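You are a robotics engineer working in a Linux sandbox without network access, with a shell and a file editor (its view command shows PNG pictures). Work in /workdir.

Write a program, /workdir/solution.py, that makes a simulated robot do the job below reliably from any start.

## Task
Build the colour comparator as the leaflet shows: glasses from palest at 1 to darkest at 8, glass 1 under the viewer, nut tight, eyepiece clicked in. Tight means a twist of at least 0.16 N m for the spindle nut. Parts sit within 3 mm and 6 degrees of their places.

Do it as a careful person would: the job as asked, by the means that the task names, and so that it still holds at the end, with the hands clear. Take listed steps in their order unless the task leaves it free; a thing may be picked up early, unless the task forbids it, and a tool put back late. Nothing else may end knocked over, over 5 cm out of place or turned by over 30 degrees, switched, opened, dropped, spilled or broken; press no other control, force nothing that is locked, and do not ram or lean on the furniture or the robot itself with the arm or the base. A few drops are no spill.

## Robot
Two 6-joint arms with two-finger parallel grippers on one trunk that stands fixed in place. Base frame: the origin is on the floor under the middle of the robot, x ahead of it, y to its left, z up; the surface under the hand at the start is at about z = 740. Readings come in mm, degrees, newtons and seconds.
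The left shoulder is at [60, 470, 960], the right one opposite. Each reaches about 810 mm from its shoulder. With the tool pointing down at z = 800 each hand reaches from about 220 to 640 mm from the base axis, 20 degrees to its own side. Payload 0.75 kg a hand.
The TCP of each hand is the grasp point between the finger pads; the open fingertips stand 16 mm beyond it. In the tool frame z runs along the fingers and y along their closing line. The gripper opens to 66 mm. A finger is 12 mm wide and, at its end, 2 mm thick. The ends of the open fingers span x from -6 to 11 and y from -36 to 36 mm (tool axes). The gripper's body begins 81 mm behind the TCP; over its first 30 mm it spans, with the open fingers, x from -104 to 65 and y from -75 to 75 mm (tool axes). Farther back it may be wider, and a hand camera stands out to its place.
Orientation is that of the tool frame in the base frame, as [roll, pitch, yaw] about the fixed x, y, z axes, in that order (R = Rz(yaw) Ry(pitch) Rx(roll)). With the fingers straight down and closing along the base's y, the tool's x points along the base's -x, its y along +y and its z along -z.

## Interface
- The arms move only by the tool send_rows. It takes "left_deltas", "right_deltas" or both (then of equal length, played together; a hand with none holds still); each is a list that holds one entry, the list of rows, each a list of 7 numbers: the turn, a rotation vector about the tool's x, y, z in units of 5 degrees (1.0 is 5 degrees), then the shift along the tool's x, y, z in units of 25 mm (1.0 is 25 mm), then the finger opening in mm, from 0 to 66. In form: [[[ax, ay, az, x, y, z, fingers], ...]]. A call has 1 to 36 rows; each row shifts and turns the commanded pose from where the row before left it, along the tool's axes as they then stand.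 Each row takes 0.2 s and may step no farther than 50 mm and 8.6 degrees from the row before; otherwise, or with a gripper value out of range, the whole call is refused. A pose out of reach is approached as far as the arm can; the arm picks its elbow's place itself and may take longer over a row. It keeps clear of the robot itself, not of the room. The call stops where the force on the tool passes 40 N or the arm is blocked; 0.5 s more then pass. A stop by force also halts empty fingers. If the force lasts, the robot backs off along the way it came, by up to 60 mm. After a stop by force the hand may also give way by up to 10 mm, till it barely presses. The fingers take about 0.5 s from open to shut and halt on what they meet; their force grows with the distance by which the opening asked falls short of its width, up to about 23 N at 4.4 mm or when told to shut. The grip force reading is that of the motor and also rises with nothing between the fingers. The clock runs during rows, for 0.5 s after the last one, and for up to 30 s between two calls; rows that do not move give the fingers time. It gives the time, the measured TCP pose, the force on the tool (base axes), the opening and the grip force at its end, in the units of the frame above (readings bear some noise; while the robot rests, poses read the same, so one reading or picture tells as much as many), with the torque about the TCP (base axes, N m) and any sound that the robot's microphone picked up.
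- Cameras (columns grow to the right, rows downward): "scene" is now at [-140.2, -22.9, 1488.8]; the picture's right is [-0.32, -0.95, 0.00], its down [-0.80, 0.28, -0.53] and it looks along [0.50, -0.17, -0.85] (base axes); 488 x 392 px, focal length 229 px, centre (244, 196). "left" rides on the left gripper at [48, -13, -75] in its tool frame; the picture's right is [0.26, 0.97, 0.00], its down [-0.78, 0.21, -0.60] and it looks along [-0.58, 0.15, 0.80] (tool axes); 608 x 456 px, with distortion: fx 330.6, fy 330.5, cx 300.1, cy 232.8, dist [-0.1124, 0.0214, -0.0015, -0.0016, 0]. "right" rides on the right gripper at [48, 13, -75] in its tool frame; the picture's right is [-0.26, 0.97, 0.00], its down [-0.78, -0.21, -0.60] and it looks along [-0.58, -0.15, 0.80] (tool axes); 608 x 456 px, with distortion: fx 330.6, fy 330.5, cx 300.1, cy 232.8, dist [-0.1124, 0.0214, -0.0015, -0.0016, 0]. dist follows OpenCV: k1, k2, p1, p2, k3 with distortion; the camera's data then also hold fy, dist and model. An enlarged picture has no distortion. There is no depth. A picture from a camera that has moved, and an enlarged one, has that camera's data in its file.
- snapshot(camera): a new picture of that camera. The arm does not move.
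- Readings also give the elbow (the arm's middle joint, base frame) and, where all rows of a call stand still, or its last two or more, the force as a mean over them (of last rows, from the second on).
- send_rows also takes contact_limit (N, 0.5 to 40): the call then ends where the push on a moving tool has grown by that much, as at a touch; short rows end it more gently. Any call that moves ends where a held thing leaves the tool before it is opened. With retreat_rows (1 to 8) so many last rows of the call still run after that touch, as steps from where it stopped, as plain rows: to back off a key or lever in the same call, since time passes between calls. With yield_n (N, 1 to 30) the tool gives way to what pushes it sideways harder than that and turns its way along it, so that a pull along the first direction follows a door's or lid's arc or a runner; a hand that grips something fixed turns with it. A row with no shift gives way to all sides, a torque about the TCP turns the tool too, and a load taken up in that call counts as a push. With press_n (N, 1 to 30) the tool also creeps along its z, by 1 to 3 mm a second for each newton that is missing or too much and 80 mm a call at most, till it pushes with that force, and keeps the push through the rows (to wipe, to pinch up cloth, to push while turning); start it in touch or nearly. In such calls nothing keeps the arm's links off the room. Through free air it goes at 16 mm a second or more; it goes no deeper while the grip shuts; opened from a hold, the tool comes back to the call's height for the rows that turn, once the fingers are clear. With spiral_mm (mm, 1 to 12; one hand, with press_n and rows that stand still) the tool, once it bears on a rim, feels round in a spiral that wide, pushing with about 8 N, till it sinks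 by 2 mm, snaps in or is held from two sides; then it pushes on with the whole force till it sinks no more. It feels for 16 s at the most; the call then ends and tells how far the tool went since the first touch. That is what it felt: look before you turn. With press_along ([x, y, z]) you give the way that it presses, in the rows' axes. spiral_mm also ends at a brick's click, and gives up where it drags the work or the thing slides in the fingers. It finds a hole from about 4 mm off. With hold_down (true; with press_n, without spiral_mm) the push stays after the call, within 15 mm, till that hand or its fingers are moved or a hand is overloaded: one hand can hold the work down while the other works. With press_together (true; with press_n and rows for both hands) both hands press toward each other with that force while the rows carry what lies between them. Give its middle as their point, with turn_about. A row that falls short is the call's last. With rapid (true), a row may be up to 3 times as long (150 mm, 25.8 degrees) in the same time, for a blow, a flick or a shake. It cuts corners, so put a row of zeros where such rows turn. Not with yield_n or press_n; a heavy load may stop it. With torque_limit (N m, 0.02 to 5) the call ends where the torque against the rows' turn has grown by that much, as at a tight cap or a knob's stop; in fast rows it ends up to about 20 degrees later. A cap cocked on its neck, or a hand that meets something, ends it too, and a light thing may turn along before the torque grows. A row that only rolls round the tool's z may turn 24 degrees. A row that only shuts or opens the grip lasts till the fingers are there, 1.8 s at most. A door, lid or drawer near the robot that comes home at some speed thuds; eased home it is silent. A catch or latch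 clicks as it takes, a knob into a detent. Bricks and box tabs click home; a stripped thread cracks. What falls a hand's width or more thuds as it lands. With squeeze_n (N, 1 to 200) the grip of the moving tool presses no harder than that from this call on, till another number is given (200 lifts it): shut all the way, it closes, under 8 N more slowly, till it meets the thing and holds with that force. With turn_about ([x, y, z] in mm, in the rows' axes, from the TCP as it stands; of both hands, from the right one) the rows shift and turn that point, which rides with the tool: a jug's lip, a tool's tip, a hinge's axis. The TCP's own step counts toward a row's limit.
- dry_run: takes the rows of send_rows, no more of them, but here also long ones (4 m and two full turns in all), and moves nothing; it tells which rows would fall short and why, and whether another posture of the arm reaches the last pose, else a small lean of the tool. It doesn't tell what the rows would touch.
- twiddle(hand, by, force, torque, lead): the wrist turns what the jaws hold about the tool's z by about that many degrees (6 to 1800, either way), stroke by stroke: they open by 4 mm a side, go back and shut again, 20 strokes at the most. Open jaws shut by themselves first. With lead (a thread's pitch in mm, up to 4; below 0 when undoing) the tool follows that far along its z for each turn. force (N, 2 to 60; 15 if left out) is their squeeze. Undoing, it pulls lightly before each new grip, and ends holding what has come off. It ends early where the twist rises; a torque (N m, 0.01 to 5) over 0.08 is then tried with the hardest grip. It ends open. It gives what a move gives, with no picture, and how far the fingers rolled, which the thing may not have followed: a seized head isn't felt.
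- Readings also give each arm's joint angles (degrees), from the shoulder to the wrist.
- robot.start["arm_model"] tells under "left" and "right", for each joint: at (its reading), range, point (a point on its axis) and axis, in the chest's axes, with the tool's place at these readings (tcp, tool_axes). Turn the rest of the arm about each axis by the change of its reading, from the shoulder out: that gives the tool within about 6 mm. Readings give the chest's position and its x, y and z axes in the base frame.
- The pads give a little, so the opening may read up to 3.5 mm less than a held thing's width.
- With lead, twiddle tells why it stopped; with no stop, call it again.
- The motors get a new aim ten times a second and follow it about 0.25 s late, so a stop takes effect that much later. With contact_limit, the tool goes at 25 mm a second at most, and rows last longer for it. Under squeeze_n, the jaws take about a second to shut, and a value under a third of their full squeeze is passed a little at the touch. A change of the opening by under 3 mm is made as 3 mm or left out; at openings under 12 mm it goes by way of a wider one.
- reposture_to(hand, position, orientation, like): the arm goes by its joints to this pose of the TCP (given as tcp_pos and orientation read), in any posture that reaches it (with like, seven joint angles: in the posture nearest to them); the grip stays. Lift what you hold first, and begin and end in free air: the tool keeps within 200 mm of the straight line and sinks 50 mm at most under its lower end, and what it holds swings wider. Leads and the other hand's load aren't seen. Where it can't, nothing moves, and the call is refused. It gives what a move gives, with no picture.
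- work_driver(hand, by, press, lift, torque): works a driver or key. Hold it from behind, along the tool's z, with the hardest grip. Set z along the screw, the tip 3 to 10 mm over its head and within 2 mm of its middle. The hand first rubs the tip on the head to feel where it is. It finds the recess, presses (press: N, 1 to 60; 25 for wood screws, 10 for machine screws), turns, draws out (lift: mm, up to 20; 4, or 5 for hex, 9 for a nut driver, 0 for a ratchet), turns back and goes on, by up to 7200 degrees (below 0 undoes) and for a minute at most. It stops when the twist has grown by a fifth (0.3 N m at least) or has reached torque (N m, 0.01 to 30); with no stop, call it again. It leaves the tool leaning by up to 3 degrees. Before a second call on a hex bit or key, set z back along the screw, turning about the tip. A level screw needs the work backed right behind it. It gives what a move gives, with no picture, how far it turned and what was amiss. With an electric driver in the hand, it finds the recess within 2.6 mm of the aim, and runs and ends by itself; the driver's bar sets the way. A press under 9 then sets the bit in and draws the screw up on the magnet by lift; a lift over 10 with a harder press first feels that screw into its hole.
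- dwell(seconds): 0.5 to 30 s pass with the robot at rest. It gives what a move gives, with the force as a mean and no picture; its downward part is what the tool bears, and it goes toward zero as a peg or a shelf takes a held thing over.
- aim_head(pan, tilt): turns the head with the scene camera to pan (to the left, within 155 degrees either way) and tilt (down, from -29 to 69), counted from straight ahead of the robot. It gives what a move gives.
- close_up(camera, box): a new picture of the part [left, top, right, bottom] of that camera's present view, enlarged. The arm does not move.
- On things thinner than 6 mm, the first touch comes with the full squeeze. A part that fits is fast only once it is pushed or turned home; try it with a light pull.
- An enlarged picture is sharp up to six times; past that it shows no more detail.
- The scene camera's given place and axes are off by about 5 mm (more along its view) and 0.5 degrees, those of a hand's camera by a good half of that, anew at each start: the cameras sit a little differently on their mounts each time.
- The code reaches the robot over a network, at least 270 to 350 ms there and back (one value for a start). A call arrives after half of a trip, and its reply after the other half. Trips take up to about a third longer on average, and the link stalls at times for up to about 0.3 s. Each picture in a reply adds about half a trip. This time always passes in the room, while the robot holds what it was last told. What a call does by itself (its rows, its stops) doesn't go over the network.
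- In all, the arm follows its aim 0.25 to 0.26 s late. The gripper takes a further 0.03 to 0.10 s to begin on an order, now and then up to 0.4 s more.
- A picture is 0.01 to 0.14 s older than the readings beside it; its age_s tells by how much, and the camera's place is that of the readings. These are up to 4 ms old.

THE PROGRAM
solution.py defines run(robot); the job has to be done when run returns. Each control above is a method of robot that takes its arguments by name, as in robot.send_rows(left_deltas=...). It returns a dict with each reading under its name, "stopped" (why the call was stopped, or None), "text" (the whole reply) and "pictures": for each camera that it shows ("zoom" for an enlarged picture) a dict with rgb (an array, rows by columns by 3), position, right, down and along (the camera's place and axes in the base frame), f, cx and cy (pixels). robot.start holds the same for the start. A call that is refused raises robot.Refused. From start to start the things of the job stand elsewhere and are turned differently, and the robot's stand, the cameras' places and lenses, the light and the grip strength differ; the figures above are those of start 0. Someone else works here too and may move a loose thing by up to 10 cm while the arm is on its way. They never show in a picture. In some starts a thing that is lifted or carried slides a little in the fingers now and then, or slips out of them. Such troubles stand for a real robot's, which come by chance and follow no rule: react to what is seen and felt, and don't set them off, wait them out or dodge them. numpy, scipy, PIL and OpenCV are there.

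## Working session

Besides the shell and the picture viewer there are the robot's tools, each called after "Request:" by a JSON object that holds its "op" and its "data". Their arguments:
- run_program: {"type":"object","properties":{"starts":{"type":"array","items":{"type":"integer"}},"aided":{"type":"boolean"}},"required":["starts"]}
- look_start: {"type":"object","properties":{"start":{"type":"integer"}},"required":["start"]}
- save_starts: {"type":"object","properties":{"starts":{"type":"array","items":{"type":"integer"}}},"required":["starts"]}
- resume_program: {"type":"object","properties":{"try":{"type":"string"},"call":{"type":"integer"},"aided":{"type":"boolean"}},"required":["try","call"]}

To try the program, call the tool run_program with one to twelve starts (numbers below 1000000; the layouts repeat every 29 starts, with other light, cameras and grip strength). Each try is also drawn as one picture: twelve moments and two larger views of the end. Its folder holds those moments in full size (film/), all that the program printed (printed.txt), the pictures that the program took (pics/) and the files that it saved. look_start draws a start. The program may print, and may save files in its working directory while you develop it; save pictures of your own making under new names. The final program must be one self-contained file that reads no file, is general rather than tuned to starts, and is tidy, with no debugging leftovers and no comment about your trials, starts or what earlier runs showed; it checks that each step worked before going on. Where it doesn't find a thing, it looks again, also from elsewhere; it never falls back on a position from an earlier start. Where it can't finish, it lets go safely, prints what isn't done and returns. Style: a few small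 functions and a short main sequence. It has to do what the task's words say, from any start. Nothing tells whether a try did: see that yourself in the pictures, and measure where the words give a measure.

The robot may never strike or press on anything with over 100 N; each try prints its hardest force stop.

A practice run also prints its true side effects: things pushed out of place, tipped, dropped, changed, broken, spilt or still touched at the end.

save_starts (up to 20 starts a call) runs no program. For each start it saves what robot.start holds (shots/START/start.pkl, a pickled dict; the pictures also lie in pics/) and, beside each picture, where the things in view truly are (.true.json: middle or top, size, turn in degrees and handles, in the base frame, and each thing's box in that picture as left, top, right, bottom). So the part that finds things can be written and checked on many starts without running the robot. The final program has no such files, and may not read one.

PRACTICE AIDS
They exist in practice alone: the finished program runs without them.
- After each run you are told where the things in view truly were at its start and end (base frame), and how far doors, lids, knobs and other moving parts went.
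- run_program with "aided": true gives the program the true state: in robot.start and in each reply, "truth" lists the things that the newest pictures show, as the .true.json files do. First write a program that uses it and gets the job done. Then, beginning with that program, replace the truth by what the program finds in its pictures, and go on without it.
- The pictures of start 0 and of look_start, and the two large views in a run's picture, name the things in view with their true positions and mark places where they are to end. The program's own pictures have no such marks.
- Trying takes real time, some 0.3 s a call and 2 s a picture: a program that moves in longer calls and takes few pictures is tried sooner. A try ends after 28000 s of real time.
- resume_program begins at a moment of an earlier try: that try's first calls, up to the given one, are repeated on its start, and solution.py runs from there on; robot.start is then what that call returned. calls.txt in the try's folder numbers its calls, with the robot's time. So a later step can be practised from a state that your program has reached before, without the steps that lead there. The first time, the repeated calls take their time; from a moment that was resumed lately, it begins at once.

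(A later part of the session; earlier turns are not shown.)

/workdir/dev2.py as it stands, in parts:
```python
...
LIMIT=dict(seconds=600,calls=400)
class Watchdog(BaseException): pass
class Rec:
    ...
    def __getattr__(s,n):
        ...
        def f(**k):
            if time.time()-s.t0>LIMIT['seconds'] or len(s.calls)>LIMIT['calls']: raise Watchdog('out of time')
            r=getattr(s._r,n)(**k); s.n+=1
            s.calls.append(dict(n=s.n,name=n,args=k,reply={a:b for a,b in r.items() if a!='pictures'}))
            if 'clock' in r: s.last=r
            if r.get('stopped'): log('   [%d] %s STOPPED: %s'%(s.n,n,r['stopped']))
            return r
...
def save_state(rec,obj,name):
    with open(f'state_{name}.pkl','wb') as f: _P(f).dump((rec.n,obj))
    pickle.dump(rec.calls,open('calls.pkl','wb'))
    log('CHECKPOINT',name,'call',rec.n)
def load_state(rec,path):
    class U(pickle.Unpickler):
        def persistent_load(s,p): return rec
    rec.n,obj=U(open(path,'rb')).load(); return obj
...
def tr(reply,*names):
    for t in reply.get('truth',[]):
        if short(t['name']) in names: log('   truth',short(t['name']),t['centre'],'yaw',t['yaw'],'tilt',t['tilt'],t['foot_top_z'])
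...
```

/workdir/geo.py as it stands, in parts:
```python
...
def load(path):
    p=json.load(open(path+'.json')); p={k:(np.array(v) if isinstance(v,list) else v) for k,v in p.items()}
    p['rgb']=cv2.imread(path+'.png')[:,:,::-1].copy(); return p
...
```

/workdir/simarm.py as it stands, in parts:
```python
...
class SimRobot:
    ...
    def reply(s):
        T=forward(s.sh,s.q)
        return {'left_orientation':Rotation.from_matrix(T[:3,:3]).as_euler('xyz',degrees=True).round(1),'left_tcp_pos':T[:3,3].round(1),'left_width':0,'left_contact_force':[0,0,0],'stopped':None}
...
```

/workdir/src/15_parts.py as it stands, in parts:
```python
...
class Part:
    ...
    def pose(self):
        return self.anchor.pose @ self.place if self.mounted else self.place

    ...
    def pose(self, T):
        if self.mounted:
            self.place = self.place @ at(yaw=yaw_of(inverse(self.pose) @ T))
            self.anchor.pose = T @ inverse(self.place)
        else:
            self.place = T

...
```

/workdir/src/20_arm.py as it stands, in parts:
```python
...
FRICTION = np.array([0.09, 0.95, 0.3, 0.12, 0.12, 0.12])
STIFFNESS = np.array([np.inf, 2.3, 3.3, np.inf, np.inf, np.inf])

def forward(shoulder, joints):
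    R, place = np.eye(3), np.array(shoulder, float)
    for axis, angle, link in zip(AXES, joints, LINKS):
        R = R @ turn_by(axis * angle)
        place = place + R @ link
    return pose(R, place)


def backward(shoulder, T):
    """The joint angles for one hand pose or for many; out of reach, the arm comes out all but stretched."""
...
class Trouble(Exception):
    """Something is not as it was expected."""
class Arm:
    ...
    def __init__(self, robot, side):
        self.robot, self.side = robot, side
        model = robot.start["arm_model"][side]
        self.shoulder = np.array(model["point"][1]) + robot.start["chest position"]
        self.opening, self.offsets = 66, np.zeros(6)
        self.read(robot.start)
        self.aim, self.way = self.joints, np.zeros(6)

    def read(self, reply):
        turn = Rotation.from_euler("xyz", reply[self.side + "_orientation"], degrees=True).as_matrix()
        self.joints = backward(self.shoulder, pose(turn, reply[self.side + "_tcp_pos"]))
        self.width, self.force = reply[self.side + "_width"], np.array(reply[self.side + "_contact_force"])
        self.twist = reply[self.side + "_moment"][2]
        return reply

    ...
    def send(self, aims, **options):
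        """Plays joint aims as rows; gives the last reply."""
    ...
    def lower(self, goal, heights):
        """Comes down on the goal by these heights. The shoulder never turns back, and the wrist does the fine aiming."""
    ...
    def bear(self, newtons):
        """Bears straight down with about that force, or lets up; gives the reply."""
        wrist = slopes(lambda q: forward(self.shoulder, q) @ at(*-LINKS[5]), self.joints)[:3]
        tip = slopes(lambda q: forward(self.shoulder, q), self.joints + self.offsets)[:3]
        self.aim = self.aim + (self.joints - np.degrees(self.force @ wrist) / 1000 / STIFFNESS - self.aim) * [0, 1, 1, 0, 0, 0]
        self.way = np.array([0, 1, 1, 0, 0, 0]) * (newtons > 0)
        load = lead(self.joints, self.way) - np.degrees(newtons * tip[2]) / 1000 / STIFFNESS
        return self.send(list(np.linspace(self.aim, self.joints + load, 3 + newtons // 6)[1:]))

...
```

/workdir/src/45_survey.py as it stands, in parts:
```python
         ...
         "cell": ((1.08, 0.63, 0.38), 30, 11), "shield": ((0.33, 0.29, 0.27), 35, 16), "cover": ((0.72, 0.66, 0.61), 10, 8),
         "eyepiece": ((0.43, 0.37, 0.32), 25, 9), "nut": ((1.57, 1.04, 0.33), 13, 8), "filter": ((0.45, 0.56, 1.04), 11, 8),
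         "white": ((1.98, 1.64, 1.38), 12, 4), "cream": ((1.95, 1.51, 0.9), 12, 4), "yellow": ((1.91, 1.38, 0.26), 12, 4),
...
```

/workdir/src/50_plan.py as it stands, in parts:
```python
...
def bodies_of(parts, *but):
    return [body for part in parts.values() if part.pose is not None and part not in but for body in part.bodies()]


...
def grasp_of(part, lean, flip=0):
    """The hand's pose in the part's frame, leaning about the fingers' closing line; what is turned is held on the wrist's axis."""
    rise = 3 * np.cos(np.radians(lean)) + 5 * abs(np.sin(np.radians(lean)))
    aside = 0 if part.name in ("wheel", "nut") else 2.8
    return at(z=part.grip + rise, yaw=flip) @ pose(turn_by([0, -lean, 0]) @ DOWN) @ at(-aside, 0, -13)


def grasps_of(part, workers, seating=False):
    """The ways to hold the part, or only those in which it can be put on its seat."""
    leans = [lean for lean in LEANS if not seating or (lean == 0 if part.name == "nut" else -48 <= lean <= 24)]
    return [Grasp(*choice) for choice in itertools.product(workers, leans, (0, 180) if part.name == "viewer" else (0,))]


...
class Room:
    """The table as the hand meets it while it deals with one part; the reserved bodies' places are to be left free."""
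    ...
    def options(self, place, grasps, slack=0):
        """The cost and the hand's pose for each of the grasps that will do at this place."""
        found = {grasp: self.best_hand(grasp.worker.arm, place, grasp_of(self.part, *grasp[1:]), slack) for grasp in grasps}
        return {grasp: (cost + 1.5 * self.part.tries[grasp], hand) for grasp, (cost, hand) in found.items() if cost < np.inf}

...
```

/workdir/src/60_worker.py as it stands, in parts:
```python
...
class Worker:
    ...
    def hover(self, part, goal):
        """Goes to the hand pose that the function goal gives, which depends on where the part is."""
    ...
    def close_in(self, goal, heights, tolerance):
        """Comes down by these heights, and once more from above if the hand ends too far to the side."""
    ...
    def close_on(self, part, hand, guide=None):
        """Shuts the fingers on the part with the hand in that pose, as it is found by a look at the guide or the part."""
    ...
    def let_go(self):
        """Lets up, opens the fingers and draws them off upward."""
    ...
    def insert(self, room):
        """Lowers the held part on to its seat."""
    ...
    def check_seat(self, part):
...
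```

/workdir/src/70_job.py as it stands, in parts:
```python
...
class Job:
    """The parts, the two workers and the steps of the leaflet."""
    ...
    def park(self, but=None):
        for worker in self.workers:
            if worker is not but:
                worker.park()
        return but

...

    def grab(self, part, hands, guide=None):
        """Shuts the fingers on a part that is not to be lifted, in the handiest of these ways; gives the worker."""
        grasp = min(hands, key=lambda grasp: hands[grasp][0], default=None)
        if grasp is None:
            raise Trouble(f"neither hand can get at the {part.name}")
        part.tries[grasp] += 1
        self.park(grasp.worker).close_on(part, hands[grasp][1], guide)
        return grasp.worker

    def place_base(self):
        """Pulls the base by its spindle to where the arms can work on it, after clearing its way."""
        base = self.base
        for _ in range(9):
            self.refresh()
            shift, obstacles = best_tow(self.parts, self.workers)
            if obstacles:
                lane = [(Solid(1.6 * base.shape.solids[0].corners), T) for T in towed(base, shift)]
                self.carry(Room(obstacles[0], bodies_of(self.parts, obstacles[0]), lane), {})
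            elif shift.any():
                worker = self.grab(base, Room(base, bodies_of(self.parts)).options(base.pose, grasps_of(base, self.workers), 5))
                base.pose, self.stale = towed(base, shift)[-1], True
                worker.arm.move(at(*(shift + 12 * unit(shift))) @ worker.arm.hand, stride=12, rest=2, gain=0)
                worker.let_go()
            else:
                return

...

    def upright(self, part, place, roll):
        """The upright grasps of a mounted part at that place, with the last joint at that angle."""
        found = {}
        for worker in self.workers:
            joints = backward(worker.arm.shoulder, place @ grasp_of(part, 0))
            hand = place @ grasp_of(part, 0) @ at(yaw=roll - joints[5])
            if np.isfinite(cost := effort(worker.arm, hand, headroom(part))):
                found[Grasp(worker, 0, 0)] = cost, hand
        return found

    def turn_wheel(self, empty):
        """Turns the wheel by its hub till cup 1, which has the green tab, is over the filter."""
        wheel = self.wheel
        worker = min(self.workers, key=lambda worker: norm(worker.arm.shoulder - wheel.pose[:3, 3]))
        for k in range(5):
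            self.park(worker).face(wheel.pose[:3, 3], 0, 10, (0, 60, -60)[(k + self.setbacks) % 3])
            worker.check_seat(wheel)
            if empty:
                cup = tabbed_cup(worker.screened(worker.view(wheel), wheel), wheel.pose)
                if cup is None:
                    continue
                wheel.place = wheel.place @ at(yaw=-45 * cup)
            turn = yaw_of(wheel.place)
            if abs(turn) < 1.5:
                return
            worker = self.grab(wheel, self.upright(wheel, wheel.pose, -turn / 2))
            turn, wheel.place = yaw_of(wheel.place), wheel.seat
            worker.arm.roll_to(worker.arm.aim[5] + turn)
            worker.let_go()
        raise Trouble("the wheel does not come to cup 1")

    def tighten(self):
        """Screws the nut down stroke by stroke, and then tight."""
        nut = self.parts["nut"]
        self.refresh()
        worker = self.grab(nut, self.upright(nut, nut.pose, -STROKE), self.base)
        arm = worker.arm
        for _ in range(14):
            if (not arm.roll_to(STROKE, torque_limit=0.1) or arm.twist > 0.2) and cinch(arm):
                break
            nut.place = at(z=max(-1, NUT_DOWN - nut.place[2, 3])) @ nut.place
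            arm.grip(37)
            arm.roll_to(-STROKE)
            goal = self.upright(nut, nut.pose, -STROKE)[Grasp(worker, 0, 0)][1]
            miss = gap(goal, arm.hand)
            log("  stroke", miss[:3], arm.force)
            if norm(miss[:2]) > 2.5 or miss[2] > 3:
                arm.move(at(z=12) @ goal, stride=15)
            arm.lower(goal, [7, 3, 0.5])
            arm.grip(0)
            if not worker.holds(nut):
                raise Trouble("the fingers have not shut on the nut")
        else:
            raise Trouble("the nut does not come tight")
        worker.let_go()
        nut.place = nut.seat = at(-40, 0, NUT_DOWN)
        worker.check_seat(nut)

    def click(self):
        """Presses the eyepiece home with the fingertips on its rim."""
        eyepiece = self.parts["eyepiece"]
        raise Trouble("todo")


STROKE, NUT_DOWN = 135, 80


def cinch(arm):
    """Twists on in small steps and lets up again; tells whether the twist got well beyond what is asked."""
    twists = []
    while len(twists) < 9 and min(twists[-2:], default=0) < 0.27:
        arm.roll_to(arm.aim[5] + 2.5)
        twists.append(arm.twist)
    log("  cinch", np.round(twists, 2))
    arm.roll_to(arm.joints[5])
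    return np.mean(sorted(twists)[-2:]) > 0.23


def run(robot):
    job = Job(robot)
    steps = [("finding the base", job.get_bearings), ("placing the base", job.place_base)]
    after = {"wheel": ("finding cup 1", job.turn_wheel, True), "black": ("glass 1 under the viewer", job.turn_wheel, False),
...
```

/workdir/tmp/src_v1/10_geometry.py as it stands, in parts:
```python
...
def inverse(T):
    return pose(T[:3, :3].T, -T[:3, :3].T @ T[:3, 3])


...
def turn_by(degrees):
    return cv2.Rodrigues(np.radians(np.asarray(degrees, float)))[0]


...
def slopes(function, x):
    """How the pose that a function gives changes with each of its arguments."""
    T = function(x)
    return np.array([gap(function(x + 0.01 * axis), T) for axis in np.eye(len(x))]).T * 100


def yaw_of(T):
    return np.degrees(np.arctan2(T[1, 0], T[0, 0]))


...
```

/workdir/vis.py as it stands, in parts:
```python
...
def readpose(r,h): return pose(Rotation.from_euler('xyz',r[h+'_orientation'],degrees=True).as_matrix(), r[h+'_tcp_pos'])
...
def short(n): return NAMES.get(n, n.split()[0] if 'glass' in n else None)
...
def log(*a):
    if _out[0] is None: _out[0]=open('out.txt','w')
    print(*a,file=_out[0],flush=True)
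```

View /workdir/runs/031_start0/film.png

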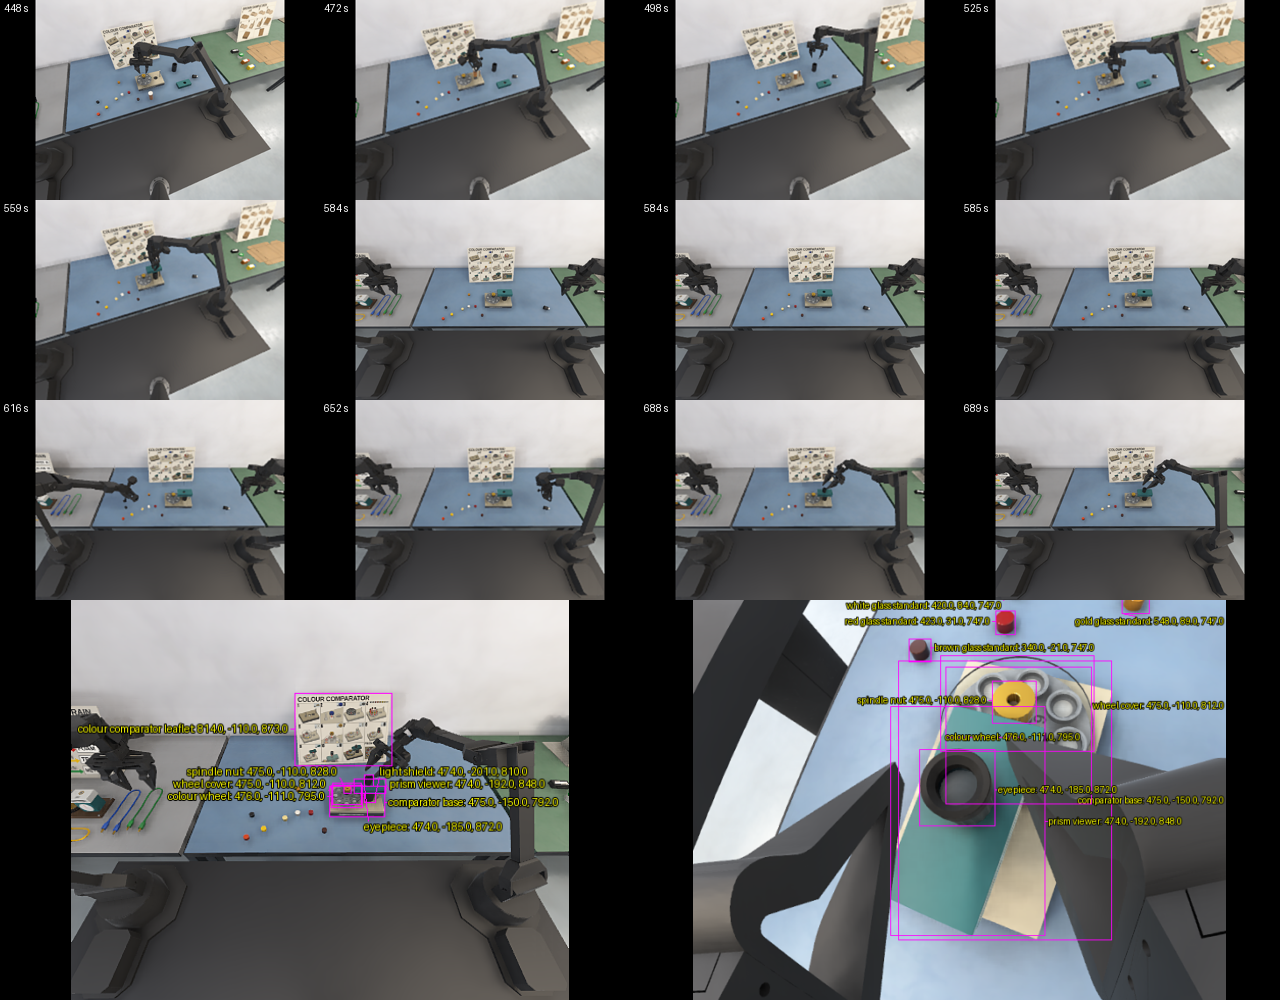

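```bash
cd /workdir && cat > solution.py <<'E'
import sys; sys.path.insert(0,'/workdir')
from dev2 import *
@dev
def run(robot):
    job=load_state(robot,'/workdir/runs/031_start0/state_eye.pkl'); P=job.parts; e=P['eyepiece']
    room=Room(e,bodies_of(P,e))
    hands=room.options(at(z=e.height-e.grip)@e.pose,[g for g in grasps_of(e,job.workers) if abs(g.lean)<=24])
    g=min(hands,key=lambda g:hands[g][0]); w=job.park(g.worker); a=w.arm; log(g[1:],hands[g][0])
    grasp=inverse(e.pose)@hands[g][1]; a.opening=22
    w.hover(e.anchor,lambda: at(z=26)@e.pose@grasp)
    w.close_in(e.pose@grasp,[16,9,4],2); a.lower(e.pose@grasp,[1,-1])
    for n in (0,8,14,20,26,32):
        r=a.bear(n); log(n,gap(a.hand,e.pose@grasp),a.force,a.width,[k for k in r if not k.startswith(('left','right','chest'))],r['text'][-150:].replace('\n',' | '))
        for t in r['truth']:
            if short(t['name']) in('eyepiece','viewer'): log('    ',{k:v for k,v in t.items() if k not in('box',)})
    r=a.bear(0); log(0,gap(a.hand,e.pose@grasp),a.force)
    w.let_go(); w.check_seat(e); tr(robot.last,'eyepiece','viewer')
    save_state(robot,job,'click')
E
```

```text
(no output)
```

Request:
{"op": "resume_program", "data": {"try": "031_start0", "call": 377, "aided": true}}

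```text
start 0: the program ran to its end; ended at 716 s after 18 calls; force stops 0; side effects: none; picture: runs/032_start0/film.png
truly, at the start (base frame, mm): comparator base middle [475.0, -150.0, 792.0], turned -91.0 degrees; daylight filter middle [561.0, -309.0, 746.0], turned -147.0 degrees; colour wheel middle [576.0, 189.0, 750.0], turned -11.0 degrees; white glass standard middle [420.0, 84.0, 747.0], turned -101.0 degrees; cream glass standard middle [395.0, 131.0, 747.0], turned 144.0 degrees; yellow glass standard middle [347.0, 207.0, 747.0], turned 98.0 degrees; gold glass standard middle [548.0, 89.0, 747.0], turned -7.0 degrees; orange glass standard middle [311.0, 265.0, 747.0], turned -155.0 degrees; red glass standard middle [423.0, 31.0, 747.0], turned 32.0 degrees; brown glass standard middle [340.0, -21.0, 747.0], turned -164.0 degrees; black glass standard middle [413.0, 264.0, 747.0], turned -106.0 degrees; wheel cover middle [515.0, -495.0, 748.0], turned 86.0 degrees; sample cell middle [319.0, -115.0, 777.0], turned 134.0 degrees; light shield middle [533.0, -390.0, 775.0], turned 163.0 degrees; prism viewer middle [358.0, -400.0, 753.0], turned 91.0 degrees; spindle nut middle [350.0, -236.0, 748.0], turned -151.0 degrees
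truly, at the end (base frame, mm): comparator base middle [475.0, -150.0, 792.0], turned -91.0 degrees; colour wheel middle [476.0, -111.0, 795.0], turned -92.0 degrees; white glass standard middle [420.0, 84.0, 747.0], turned -101.0 degrees; yellow glass standard middle [347.0, 207.0, 747.0], turned 98.0 degrees; gold glass standard middle [548.0, 89.0, 747.0], turned -7.0 degrees; red glass standard middle [423.0, 31.0, 747.0], turned 32.0 degrees; black glass standard middle [413.0, 264.0, 747.0], turned -106.0 degrees; wheel cover middle [475.0, -110.0, 812.0], turned 105.0 degrees; light shield middle [474.0, -201.0, 810.0], turned 163.0 degrees; prism viewer middle [474.0, -192.0, 848.0], turned -91.0 degrees; spindle nut middle [475.0, -110.0, 828.0], turned -24.0 degrees; eyepiece middle [474.0, -185.0, 871.0], turned -59.0 degrees; colour comparator leaflet middle [814.0, -110.0, 873.0], turned -87.0 degrees
```

```bash
cd /workdir && cut -c1-420 runs/032_start0/out.txt | grep -v "^       " | head -60
```

```text
(0, 0) 0.0048436065451442495
  fit001 viewer   share 0.92 n 134 inn [ 1.7 -0.5  1.9 -0.2  0.5 -0. ] sd [4.3 4.3 1.4 0.5 0.5 3. ] 0.2s
     lower 16 [-0.16  0.99  1.73  0.39 -1.45  0.43] [14.6 10.6 -0.6]
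     lower 9 [-0.19 -0.04  2.15  0.41 -1.    0.16] [-0.6  1.   3.5]
     lower 4 [ 0.39  0.17  2.    0.38 -0.68  0.07] [-2.3 -0.8  3.9]
     lower 1 [ 0.59  0.38  1.4   0.19 -0.46 -0.22] [-9.1 -5.2  3.5]
     lower -1 [ 0.69  0.38  3.4   0.17 -0.45 -0.02] [-2.  -0.6  5.9]
0 [ 0.88  0.58  2.48  0.26 -0.41 -0.03] [5.4 3.3 0.5] 21.9 ['stopped', 'text', 'clock', 'head pan, tilt', 'truth', 'pictures'] s z of: [160.0, -180.0] | chest position: [-0.1, 0.1, 959.9] | chest axes: [[1.0, 0.0, 0.0], [0.0, 1.0, 0.0], [0.0, 0.0, 1.0]] | head pan, tilt: [0.0, 49.9]
     {'name': 'prism viewer', 'centre': [474.0, -192.0, 848.0], 'size': [111.0, 52.0, 26.0], 'yaw': -91.0, 'tilt': 0, 'foot_top_z': [835.0, 861.0]}
     {'name': 'eyepiece', 'centre': [475.0, -185.0, 872.0], 'size': [30.0, 30.0, 41.0], 'yaw': -59.0, 'tilt': 0, 'foot_top_z': [851.0, 892.0]}
8 [ 0.78  0.9   2.21  0.22 -0.55 -0.01] [ 0.7  0.8 14.8] 21.9 ['stopped', 'text', 'clock', 'head pan, tilt', 'truth', 'pictures'] , -180.0] | chest position: [-0.2, 0.2, 959.9] | chest axes: [[1.0, 0.0, 0.0002], [0.0, 1.0, -0.0001], [-0.0002, 0.0001, 1.0]] | head pan, tilt: [0.0, 49.9]
     {'name': 'prism viewer', 'centre': [474.0, -192.0, 848.0], 'size': [111.0, 52.0, 26.0], 'yaw': -91.0, 'tilt': 0, 'foot_top_z': [835.0, 861.0]}
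     {'name': 'eyepiece', 'centre': [474.0, -185.0, 872.0], 'size': [30.0, 30.0, 41.0], 'yaw': -59.0, 'tilt': 0, 'foot_top_z': [851.0, 892.0]}
14 [ 0.97  0.89  1.99  0.31 -0.5  -0.02] [-5.3 -3.3 17.3] 21.9 ['stopped', 'text', 'clock', 'head pan, tilt', 'truth', 'pictures'] , -180.0] | chest position: [-0.3, 0.2, 959.9] | chest axes: [[1.0, 0.0, 0.0003], [0.0, 1.0, -0.0001], [-0.0003, 0.0001, 1.0]] | head pan, tilt: [0.0, 49.9]
     {'name': 'prism viewer', 'centre': [474.0, -192.0, 848.0], 'size': [111.0, 52.0, 26.0], 'yaw': -91.0, 'tilt': 0, 'foot_top_z': [835.0, 861.0]}
     {'name': 'eyepiece', 'centre': [474.0, -185.0, 871.0], 'size': [30.0, 30.0, 41.0], 'yaw': -59.0, 'tilt': 0, 'foot_top_z': [851.0, 892.0]}
20 [ 1.28  0.81  0.8   0.18 -0.45 -0.01] [ 0.3  0.7 28.3] 21.9 ['stopped', 'text', 'clock', 'head pan, tilt', 'heard', 'truth', 'pictures'] est position: [-0.5, 0.2, 959.9] | chest axes: [[1.0, 0.0, 0.0005], [0.0, 1.0, -0.0002], [-0.0005, 0.0002, 1.0]] | head pan, tilt: [0.0, 49.9] | heard: snap
     {'name': 'prism viewer', 'centre': [474.0, -192.0, 848.0], 'size': [111.0, 52.0, 26.0], 'yaw': -91.0, 'tilt': 0, 'foot_top_z': [835.0, 861.0]}
     {'name': 'eyepiece', 'centre': [474.0, -185.0, 871.0], 'size': [30.0, 30.0, 41.0], 'yaw': -59.0, 'tilt': 0, 'foot_top_z': [850.0, 891.0]}
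26 [ 1.18  0.7   0.8   0.18 -0.45 -0.01] [-1.3 -0.8 29.7] 21.9 ['stopped', 'text', 'clock', 'head pan, tilt', 'truth', 'pictures'] , -180.0] | chest position: [-0.5, 0.3, 959.9] | chest axes: [[1.0, 0.0, 0.0005], [0.0, 1.0, -0.0002], [-0.0005, 0.0002, 1.0]] | head pan, tilt: [0.0, 49.9]
     {'name': 'prism viewer', 'centre': [474.0, -192.0, 848.0], 'size': [111.0, 52.0, 26.0], 'yaw': -91.0, 'tilt': 0, 'foot_top_z': [835.0, 861.0]}
     {'name': 'eyepiece', 'centre': [474.0, -185.0, 871.0], 'size': [30.0, 30.0, 41.0], 'yaw': -59.0, 'tilt': 0, 'foot_top_z': [850.0, 891.0]}
32 [ 1.18  0.8   0.8   0.18 -0.45 -0.01] [-4.6 -3.4 35.5] 21.9 ['stopped', 'text', 'clock', 'head pan, tilt', 'truth', 'pictures'] , -180.0] | chest position: [-0.6, 0.3, 959.9] | chest axes: [[1.0, 0.0, 0.0005], [0.0, 1.0, -0.0002], [-0.0005, 0.0002, 1.0]] | head pan, tilt: [0.0, 49.9]
     {'name': 'prism viewer', 'centre': [474.0, -192.0, 848.0], 'size': [111.0, 52.0, 26.0], 'yaw': -91.0, 'tilt': 0, 'foot_top_z': [835.0, 861.0]}
     {'name': 'eyepiece', 'centre': [474.0, -185.0, 871.0], 'size': [30.0, 30.0, 41.0], 'yaw': -59.0, 'tilt': 0, 'foot_top_z': [850.0, 891.0]}
0 [ 7.39  4.97 21.43  1.83 -2.67 -0.14] [ 0.3  1.1 -5.6]
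  fit002 viewer   share 0.92 n 146 inn [ 0.  -0.3  1.1 -0.   0.5  0.1] sd [4.2 4.3 1.3 0.5 0.4 3. ] 0.1s
  fit003 eyepiece share 0.84 n 77 inn [ 0.1  0.1 -0.1  0.4 -0.8 -0. ] sd [1.5 1.5 3.  2.5 2.5 3. ] 0.5s
  seat eyepiece [-0.07  0.1  -0.1 ] tilt 0.9 yaw -150.0
   truth viewer [474.0, -192.0, 848.0] yaw -91.0 tilt 0 [835.0, 861.0]
   truth eyepiece [474.0, -185.0, 871.0] yaw -59.0 tilt 0 [850.0, 891.0]
CHECKPOINT click call 395
```

```bash
cd /workdir && cat > tmp/a.py <<'E'
import sys; sys.path.insert(0,'/workdir')
from dev2 import *
C=pickle.load(open('/workdir/runs/032_start0/calls.pkl','rb'))
sh=np.array([60,-470,960.]); 
k0=[i for i,c in enumerate(C) if c['name']=='send_rows' and c['reply']['right_width']<23][-14]
T=readpose(C[k0]['reply'],'right')
for c in C[k0+1:]:
    if c['name']!='send_rows': continue
    for r in c['args']['right_deltas'][0]: T=T@pose(turn_by(np.array(r[:3])*5),np.array(r[3:6])*25)
    R=c['reply']; q=backward(sh,readpose(R,'right')); d=backward(sh,T)-q; F=np.array(R['right_contact_force']); M=np.array(R['right_moment'])
    J=slopes(lambda x: forward(sh,x),q); tau=np.degrees(F@J[:3])/1000+M@J[3:]
    Jw=slopes(lambda x: forward(sh,x)@at(*-LINKS[5]),q)[:3]
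    print(c['n'],len(c['args']['right_deltas'][0]),'q',q[:3],'d',d,'tau',tau,'wrist',(np.degrees(F@Jw)/1000)[1:3])
E
python - < tmp/a.py
```

```text
380 1 q [33.11 32.87 67.61] d [-0.14 -0.05  0.37 -0.12 -0.33  0.38] tau [ 0.26  0.01 -4.07  0.29 -3.27  0.02] wrist [ 3.28 -0.81]
381 2 q [32.91 33.3  68.16] d [-0.3   2.47 -0.01  0.41 -0.03  0.44] tau [ 0.6  -1.55 -0.8   0.2   0.23  0.  ] wrist [-1.77 -1.03]
382 1 q [32.84 33.87 68.17] d [-0.09  2.53 -0.22 -0.12 -0.    0.62] tau [ 0.39 -1.55 -0.2   0.1   0.81 -0.05] wrist [-2.35 -1.  ]
383 1 q [32.86 34.33 68.08] d [-0.15  2.53 -0.13  0.28  0.01  0.27] tau [ 0.42 -1.36  1.64  0.14  2.   -0.01] wrist [-3.36 -0.35]
384 1 q [32.85 34.35 68.04] d [-0.13  2.83 -0.13  0.26  0.29  0.14] tau [ 0.26 -2.93 -1.21  0.24  0.39  0.06] wrist [-3.32 -1.6 ]
385 2 q [32.82 34.4  67.94] d [-0.1   1.01 -0.56  0.02  0.09  0.32] tau [-0.15 -0.35 -1.59 -0.14 -1.05  0.01] wrist [ 0.69 -0.55]
386 3 q [32.9  34.37 68.05] d [-0.21  3.87  0.08  0.26  0.32  0.17] tau [ 0.12 -7.25 -4.24  0.18  0.16  0.03] wrist [-7.42 -4.4 ]
387 4 q [32.85 34.4  68.04] d [-0.08  4.48  0.22  0.04  0.2   0.33] tau [ 0.16 -8.18 -3.07  0.23  1.6  -0.01] wrist [-9.78 -4.66]
388 5 q [32.85 34.59 67.94] d [-0.13  5.23  0.91  0.23  0.16  0.24] tau [  0.26 -14.58  -8.51  -0.08  -0.18  -0.05] wrist [-14.4   -8.33]
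389 6 q [32.85 34.56 67.99] d [-0.13  5.53  0.87  0.15  0.21  0.26] tau [  0.05 -14.89  -8.05   0.07   0.55   0.  ] wrist [-15.43  -8.6 ]
390 7 q [32.86 34.57 67.97] d [-0.14  6.68  1.33  0.16  0.22  0.25] tau [ -0.07 -17.55  -8.55  -0.16   1.47  -0.02] wrist [-19.03 -10.02]
391 2 q [32.81 33.2  66.37] d [-0.09 -0.67  0.18 -0.01 -0.22  0.22] tau [ 0.35  2.6   1.21  0.02 -0.4   0.01] wrist [3.   1.61]
392 2 q [32.79 33.13 66.54] d [-0.12  0.38  0.47  0.07 -0.15  0.38] tau [-0.15 -1.08 -3.82  0.01 -2.68 -0.02] wrist [ 1.6  -1.15]
393 1 q [32.78 33.12 66.65] d [-0.1   0.39  0.36  0.17 -0.06  0.38] tau [-0.47 -0.16 -2.11 -0.06 -1.73  0.03] wrist [ 1.57 -0.39]
394 5 q [32.71 31.46 62.95] d [-0.08 -0.04 -0.57 -0.07  0.18  0.21] tau [-0.08  3.52  1.76 -0.19 -0.46 -0.  ] wrist [3.98 2.22]
```

```bash
cd /workdir && python - <<'E'
s=open('src/20_arm.py').read()
s=s.replace("np.inf, 2.3, 3.3, np.inf","np.inf, 3.5, 5, np.inf")
s=s.replace("self.opening, self.offsets = 66, np.zeros(6)","self.opening, self.offsets, self.heard = 66, np.zeros(6), \"\"")
s=s.replace('''        self.twist = reply[self.side + "_moment"][2]
''','''        self.twist, self.heard = reply[self.side + "_moment"][2], self.heard + str(reply.get("heard", ""))
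''')
s=s.replace('"""Bears straight down with about that force, or lets up; gives the reply."""','"""Bears straight down with about that force, or lets up."""').replace("        return self.send(list(np.linspace(self.aim, self.joints + load","        self.send(list(np.linspace(self.aim, self.joints + load")
open('src/20_arm.py','w').write(s)
s=open('src/70_job.py').read()
a=s.index('    def click(self)'); b=s.index('STROKE, NUT_DOWN =')
s=s[:a]+'''    def click(self):
        """Presses on the eyepiece's rim with the fingertips till it is heard to snap home."""
        eyepiece = self.parts["eyepiece"]
        if any("snap" in worker.arm.heard for worker in self.workers):
            return
        room, grasps = Room(eyepiece, bodies_of(self.parts, eyepiece)), grasps_of(eyepiece, self.workers)
        top = at(z=eyepiece.height - eyepiece.grip) @ eyepiece.pose
        worker, hand = self.choose(eyepiece, room.options(top, [grasp for grasp in grasps if abs(grasp.lean) <= 36]))
        arm, grasp, arm.opening = worker.arm, inverse(eyepiece.pose) @ hand, 22
        worker.hover(eyepiece.anchor, lambda: at(z=26) @ eyepiece.pose @ grasp)
        worker.close_in(eyepiece.pose @ grasp, [16, 9, 4], 2)
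        arm.lower(eyepiece.pose @ grasp, [1, -1])
        for newtons in (8, 15, 21, 26, 30):
            if "snap" not in arm.heard:
                arm.bear(newtons)
                log("  press", newtons, arm.force, gap(arm.hand, eyepiece.pose @ grasp)[:3], arm.heard)
        worker.let_go()
        worker.check_seat(eyepiece)
        if "snap" not in arm.heard:
            raise Trouble("the eyepiece has not clicked")


'''+s[b:]
a=s.index('    def grab(self'); b=s.index('    def place_base')
s=s[:a]+'''    def choose(self, part, options):
        """The worker and the hand's pose for the cheapest of these grasps; the other worker makes room."""
        grasp = min(options, key=lambda grasp: options[grasp][0], default=None)
        if grasp is None:
            raise Trouble(f"neither hand can get at the {part.name}")
        part.tries[grasp] += 1
        return self.park(grasp.worker), options[grasp][1]

'''+s[b:]
s=s.replace('''                worker = self.grab(base, Room(base, bodies_of(self.parts)).options(base.pose, grasps_of(base, self.workers), 5))
''','''                worker, hand = self.choose(base, Room(base, bodies_of(self.parts)).options(base.pose, grasps_of(base, self.workers), 5))
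                worker.close_on(base, hand)
''').replace('''            worker = self.grab(wheel, self.upright(wheel, wheel.pose, -turn / 2))
''','''            worker, hand = self.choose(wheel, self.upright(wheel, -turn / 2))
            worker.close_on(wheel, hand)
''').replace('''        worker = self.grab(nut, self.upright(nut, nut.pose, -STROKE), self.base)
''','''        worker, hand = self.choose(nut, self.upright(nut, -STROKE))
        worker.close_on(nut, hand, self.base)
''').replace("self.upright(nut, nut.pose, -STROKE)[","self.upright(nut, -STROKE)[")
s=s.replace('''    def upright(self, part, place, roll):
        """The upright grasps of a mounted part at that place, with the last joint at that angle."""
        found = {}
        for worker in self.workers:
            joints = backward(worker.arm.shoulder, place @ grasp_of(part, 0))
            hand = place @ grasp_of(part, 0) @ at(yaw=roll - joints[5])
''','''    def upright(self, part, roll):
        """The costs and the hands' poses for gripping the part from straight above, with the last joint at that angle."""
        found, above = {}, part.pose @ grasp_of(part, 0)
        for worker in self.workers:
            hand = above @ at(yaw=roll - backward(worker.arm.shoulder, above)[5])
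''')
open('src/70_job.py','w').write(s)
E
cat >> dev2.py <<'E'
def hook(robot,max_setbacks=4):
    """logs each step, saves a checkpoint after it, and stops after too many setbacks"""
    import vis
    attempt=Job.attempt
    def traced(self,step,*a):
        name=step.__name__+''.join('_'+str(getattr(x,'name',x)) for x in a)
        log('STEP',name,'clock',robot.last.get('clock'),'call',robot.n,'real %.0f cpu %.0f'%(time.time()-robot.t0,time.process_time()))
        def once(*b):
            if self.setbacks>max_setbacks and step.__name__!='withdraw': raise Watchdog('too many setbacks')
            return step(*b)
        ok=attempt(self,once,*a)
        tr(robot.last,*[x.name for x in a if isinstance(x,Part)],*{'turn_wheel':['wheel','base'],'tighten':['nut','wheel'],'click':['eyepiece'],'place_base':['base']}.get(step.__name__,[]))
        if step.__name__=='get_bearings': log('  offsets',[w.arm.offsets for w in self.workers],'head',gap(self.head_error@self.base.pose,self.base.pose),self.base.pose[:3,3],yaw_of(self.base.pose))
        if step.__name__!='withdraw':
            g=self.glance; save_state(robot,self,name)
        return ok
    Job.attempt=traced
def resume(robot,path,after):
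    """goes on with the steps that follow the step named after"""
    import vis
    job=load_state(robot,path); skip=[True]; traced=Job.attempt; init=Job.__init__
    def attempt(self,step,*a):
        name=step.__name__+''.join('_'+str(getattr(x,'name',x)) for x in a)
        if skip[0]:
            skip[0]=name!=after; return True
        return traced(self,step,*a)
    Job.attempt=attempt; job.setbacks=0
    vis.Job=lambda robot: job
    vis.run(robot)
E
sed -i "s/            if r.get('stopped'): log(/            if r.get('heard'): log('   [%d] HEARD'%s.n,r['heard'])\n&/" dev2.py
cat > solution.py <<'E'
import sys; sys.path.insert(0,'/workdir')
from dev2 import *
import vis
LIMIT.update(seconds=3000,calls=1500)
@dev
def run(robot):
    hook(robot,3); vis.run(robot)
E
python -c "
import sys; sys.path.insert(0,'/workdir')
import dev2" ; python -m pyflakes --version; cat src/*.py > tmp/all.py; python -m pyflakes tmp/all.py 2>&1 | grep -v "'log'" | head
```

```text
python3.13: No module named pyflakes
python3.13: No module named pyflakes
```

Request:
{"op": "run_program", "data": {"starts": [0,1,2,3], "aided": true}}

```text
start 0: the program ran to its end; ended at 0 s after 0 calls; force stops 0; side effects: none; picture: runs/033_start0/film.png
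truly, at the start (base frame, mm): comparator base middle [475.0, -150.0, 792.0], turned -91.0 degrees; daylight filter middle [561.0, -309.0, 746.0], turned -147.0 degrees; colour wheel middle [576.0, 189.0, 750.0], turned -11.0 degrees; white glass standard middle [420.0, 84.0, 747.0], turned -101.0 degrees; cream glass standard middle [395.0, 131.0, 747.0], turned 144.0 degrees; yellow glass standard middle [347.0, 207.0, 747.0], turned 98.0 degrees; gold glass standard middle [548.0, 89.0, 747.0], turned -7.0 degrees; orange glass standard middle [311.0, 265.0, 747.0], turned -155.0 degrees; red glass standard middle [423.0, 31.0, 747.0], turned 32.0 degrees; brown glass standard middle [340.0, -21.0, 747.0], turned -164.0 degrees; black glass standard middle [413.0, 264.0, 747.0], turned -106.0 degrees; wheel cover middle [515.0, -495.0, 748.0], turned 86.0 degrees; sample cell middle [319.0, -115.0, 777.0], turned 134.0 degrees; light shield middle [533.0, -390.0, 775.0], turned 163.0 degrees; prism viewer middle [358.0, -400.0, 753.0], turned 91.0 degrees; spindle nut middle [350.0, -236.0, 748.0], turned -151.0 degrees
truly, at the end (base frame, mm): comparator base middle [475.0, -150.0, 792.0], turned -91.0 degrees; daylight filter middle [561.0, -309.0, 746.0], turned -147.0 degrees; colour wheel middle [576.0, 189.0, 750.0], turned -11.0 degrees; white glass standard middle [420.0, 84.0, 747.0], turned -101.0 degrees; cream glass standard middle [395.0, 131.0, 747.0], turned 144.0 degrees; yellow glass standard middle [347.0, 207.0, 747.0], turned 98.0 degrees; gold glass standard middle [548.0, 89.0, 747.0], turned -7.0 degrees; orange glass standard middle [311.0, 265.0, 747.0], turned -155.0 degrees; red glass standard middle [423.0, 31.0, 747.0], turned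 32.0 degrees; brown glass standard middle [340.0, -21.0, 747.0], turned -164.0 degrees; black glass standard middle [413.0, 264.0, 747.0], turned -106.0 degrees; wheel cover middle [515.0, -495.0, 748.0], turned 86.0 degrees; sample cell middle [319.0, -115.0, 777.0], turned 134.0 degrees; light shield middle [533.0, -390.0, 775.0], turned 163.0 degrees; prism viewer middle [358.0, -400.0, 753.0], turned 91.0 degrees; spindle nut middle [350.0, -236.0, 748.0], turned -151.0 degrees
EXCEPTION (robot)
                   ~~~~~~~^^^^^^^
  File "/workdir/src/70_job.py", line 239, in run
    steps += [(name + " glass" * (name in GLASSES), job.mount, part)] + [after[name]] * (name in after)
                                                                         ~~~~~^^^^^^
KeyError: 'filter'

start 1: the program ran to its end; ended at 0 s after 0 calls; force stops 0; side effects: none; picture: runs/033_start1/film.png
truly, at the start (base frame, mm): comparator base middle [444.0, 11.0, 792.0], turned 89.0 degrees; daylight filter middle [440.0, -152.0, 746.0], turned 25.0 degrees; colour wheel middle [527.0, 246.0, 750.0], turned -175.0 degrees; cream glass standard middle [372.0, 164.0, 747.0], turned -149.0 degrees; yellow glass standard middle [312.0, 360.0, 747.0], turned -99.0 degrees; orange glass standard middle [271.0, 254.0, 747.0], turned -15.0 degrees; red glass standard middle [284.0, 428.0, 747.0], turned 145.0 degrees; brown glass standard middle [409.0, 284.0, 747.0], turned -82.0 degrees; black glass standard middle [392.0, 354.0, 747.0], turned -176.0 degrees; wheel cover middle [507.0, -302.0, 748.0], turned 127.0 degrees; sample cell middle [286.0, 38.0, 777.0], turned 94.0 degrees; light shield middle [556.0, -156.0, 775.0], turned 128.0 degrees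; prism viewer middle [318.0, -224.0, 753.0], turned 13.0 degrees; spindle nut middle [265.0, -117.0, 748.0], turned -99.0 degrees; eyepiece middle [369.0, -350.0, 754.0], turned -111.0 degrees; colour comparator leaflet middle [748.0, -58.0, 873.0], turned -85.0 degrees
truly, at the end (base frame, mm): comparator base middle [444.0, 11.0, 792.0], turned 89.0 degrees; daylight filter middle [440.0, -152.0, 746.0], turned 25.0 degrees; colour wheel middle [527.0, 246.0, 750.0], turned -175.0 degrees; cream glass standard middle [372.0, 164.0, 747.0], turned -149.0 degrees; yellow glass standard middle [312.0, 360.0, 747.0], turned -99.0 degrees; orange glass standard middle [271.0, 254.0, 747.0], turned -15.0 degrees; red glass standard middle [284.0, 428.0, 747.0], turned 145.0 degrees; brown glass standard middle [409.0, 284.0, 747.0], turned -82.0 degrees; black glass standard middle [392.0, 354.0, 747.0], turned -176.0 degrees; wheel cover middle [507.0, -302.0, 748.0], turned 127.0 degrees; sample cell middle [286.0, 38.0, 777.0], turned 94.0 degrees; light shield middle [556.0, -156.0, 775.0], turned 128.0 degrees; prism viewer middle [318.0, -224.0, 753.0], turned 13.0 degrees; spindle nut middle [265.0, -117.0, 748.0], turned -99.0 degrees; eyepiece middle [369.0, -350.0, 754.0], turned -111.0 degrees; colour comparator leaflet middle [748.0, -58.0, 873.0], turned -85.0 degrees
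EXCEPTION (robot)
                   ~~~~~~~^^^^^^^
  File "/workdir/src/70_job.py", line 239, in run
    steps += [(name + " glass" * (name in GLASSES), job.mount, part)] + [after[name]] * (name in after)
                                                                         ~~~~~^^^^^^
KeyError: 'filter'

start 2: the program ran to its end; ended at 0 s after 0 calls; force stops 0; side effects: none; picture: runs/033_start2/film.png
truly, at the start (base frame, mm): comparator base middle [539.0, -58.0, 792.0], turned -180.0 degrees; daylight filter middle [364.0, -286.0, 746.0], turned -45.0 degrees; colour wheel middle [649.0, 115.0, 750.0], turned -167.0 degrees; white glass standard middle [533.0, 70.0, 747.0], turned -178.0 degrees; cream glass standard middle [385.0, 157.0, 747.0], turned 167.0 degrees; yellow glass standard middle [291.0, 126.0, 747.0], turned -86.0 degrees; gold glass standard middle [519.0, 253.0, 747.0], turned -133.0 degrees; orange glass standard middle [391.0, 48.0, 747.0], turned 93.0 degrees; red glass standard middle [470.0, 77.0, 747.0], turned -161.0 degrees; brown glass standard middle [511.0, 151.0, 747.0], turned 169.0 degrees; black glass standard middle [403.0, 218.0, 747.0], turned 113.0 degrees; wheel cover middle [559.0, -377.0, 748.0], turned 169.0 degrees; sample cell middle [486.0, -206.0, 777.0], turned 146.0 degrees; light shield middle [436.0, -283.0, 775.0], turned 131.0 degrees; prism viewer middle [334.0, -381.0, 753.0], turned -23.0 degrees; spindle nut middle [336.0, -203.0, 748.0], turned -147.0 degrees
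truly, at the end (base frame, mm): comparator base middle [539.0, -58.0, 792.0], turned -180.0 degrees; daylight filter middle [364.0, -286.0, 746.0], turned -45.0 degrees; colour wheel middle [649.0, 115.0, 750.0], turned -167.0 degrees; white glass standard middle [533.0, 70.0, 747.0], turned -178.0 degrees; cream glass standard middle [385.0, 157.0, 747.0], turned 167.0 degrees; yellow glass standard middle [291.0, 126.0, 747.0], turned -86.0 degrees; gold glass standard middle [519.0, 253.0, 747.0], turned -133.0 degrees; orange glass standard middle [391.0, 48.0, 747.0], turned 93.0 degrees; red glass standard middle [470.0, 77.0, 747.0], turned -161.0 degrees; brown glass standard middle [511.0, 151.0, 747.0], turned 169.0 degrees; black glass standard middle [403.0, 218.0, 747.0], turned 113.0 degrees; wheel cover middle [559.0, -377.0, 748.0], turned 169.0 degrees; sample cell middle [486.0, -206.0, 777.0], turned 146.0 degrees; light shield middle [436.0, -283.0, 775.0], turned 131.0 degrees; prism viewer middle [334.0, -381.0, 753.0], turned -23.0 degrees; spindle nut middle [336.0, -203.0, 748.0], turned -147.0 degrees
EXCEPTION (robot)
                   ~~~~~~~^^^^^^^
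  File "/workdir/src/70_job.py", line 239, in run
    steps += [(name + " glass" * (name in GLASSES), job.mount, part)] + [after[name]] * (name in after)
                                                                         ~~~~~^^^^^^
KeyError: 'filter'

start 3: the program ran to its end; ended at 0 s after 0 calls; force stops 0; side effects: none; picture: runs/033_start3/film.png
truly, at the start (base frame, mm): comparator base middle [508.0, -32.0, 792.0], turned -106.0 degrees; daylight filter middle [366.0, 119.0, 746.0], turned -74.0 degrees; colour wheel middle [526.0, 234.0, 750.0], turned 94.0 degrees; white glass standard middle [407.0, 186.0, 747.0], turned -178.0 degrees; cream glass standard middle [567.0, 114.0, 747.0], turned -77.0 degrees; yellow glass standard middle [325.0, 242.0, 747.0], turned 32.0 degrees; gold glass standard middle [256.0, 131.0, 747.0], turned 103.0 degrees; orange glass standard middle [297.0, 198.0, 747.0], turned -49.0 degrees; red glass standard middle [333.0, 315.0, 747.0], turned 22.0 degrees; brown glass standard middle [476.0, 374.0, 747.0], turned -106.0 degrees; black glass standard middle [437.0, 305.0, 747.0], turned -171.0 degrees; wheel cover middle [566.0, -344.0, 748.0], turned -98.0 degrees; sample cell middle [491.0, -211.0, 777.0], turned -140.0 degrees; light shield middle [354.0, -205.0, 775.0], turned -100.0 degrees; prism viewer middle [315.0, -455.0, 753.0], turned -115.0 degrees; spindle nut middle [269.0, -29.0, 748.0], turned -73.0 degrees
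truly, at the end (base frame, mm): comparator base middle [508.0, -32.0, 792.0], turned -106.0 degrees; daylight filter middle [366.0, 119.0, 746.0], turned -74.0 degrees; colour wheel middle [526.0, 234.0, 750.0], turned 94.0 degrees; white glass standard middle [407.0, 186.0, 747.0], turned -178.0 degrees; cream glass standard middle [567.0, 114.0, 747.0], turned -77.0 degrees; yellow glass standard middle [325.0, 242.0, 747.0], turned 32.0 degrees; gold glass standard middle [256.0, 131.0, 747.0], turned 103.0 degrees; orange glass standard middle [297.0, 198.0, 747.0], turned -49.0 degrees; red glass standard middle [333.0, 315.0, 747.0], turned 22.0 degrees; brown glass standard middle [476.0, 374.0, 747.0], turned -106.0 degrees; black glass standard middle [437.0, 305.0, 747.0], turned -171.0 degrees; wheel cover middle [566.0, -344.0, 748.0], turned -98.0 degrees; sample cell middle [491.0, -211.0, 777.0], turned -140.0 degrees; light shield middle [354.0, -205.0, 775.0], turned -100.0 degrees; prism viewer middle [315.0, -455.0, 753.0], turned -115.0 degrees; spindle nut middle [269.0, -29.0, 748.0], turned -73.0 degrees
EXCEPTION (robot)
                   ~~~~~~~^^^^^^^
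  File "/workdir/src/70_job.py", line 239, in run
    steps += [(name + " glass" * (name in GLASSES), job.mount, part)] + [after[name]] * (name in after)
                                                                         ~~~~~^^^^^^
KeyError: 'filter'
```

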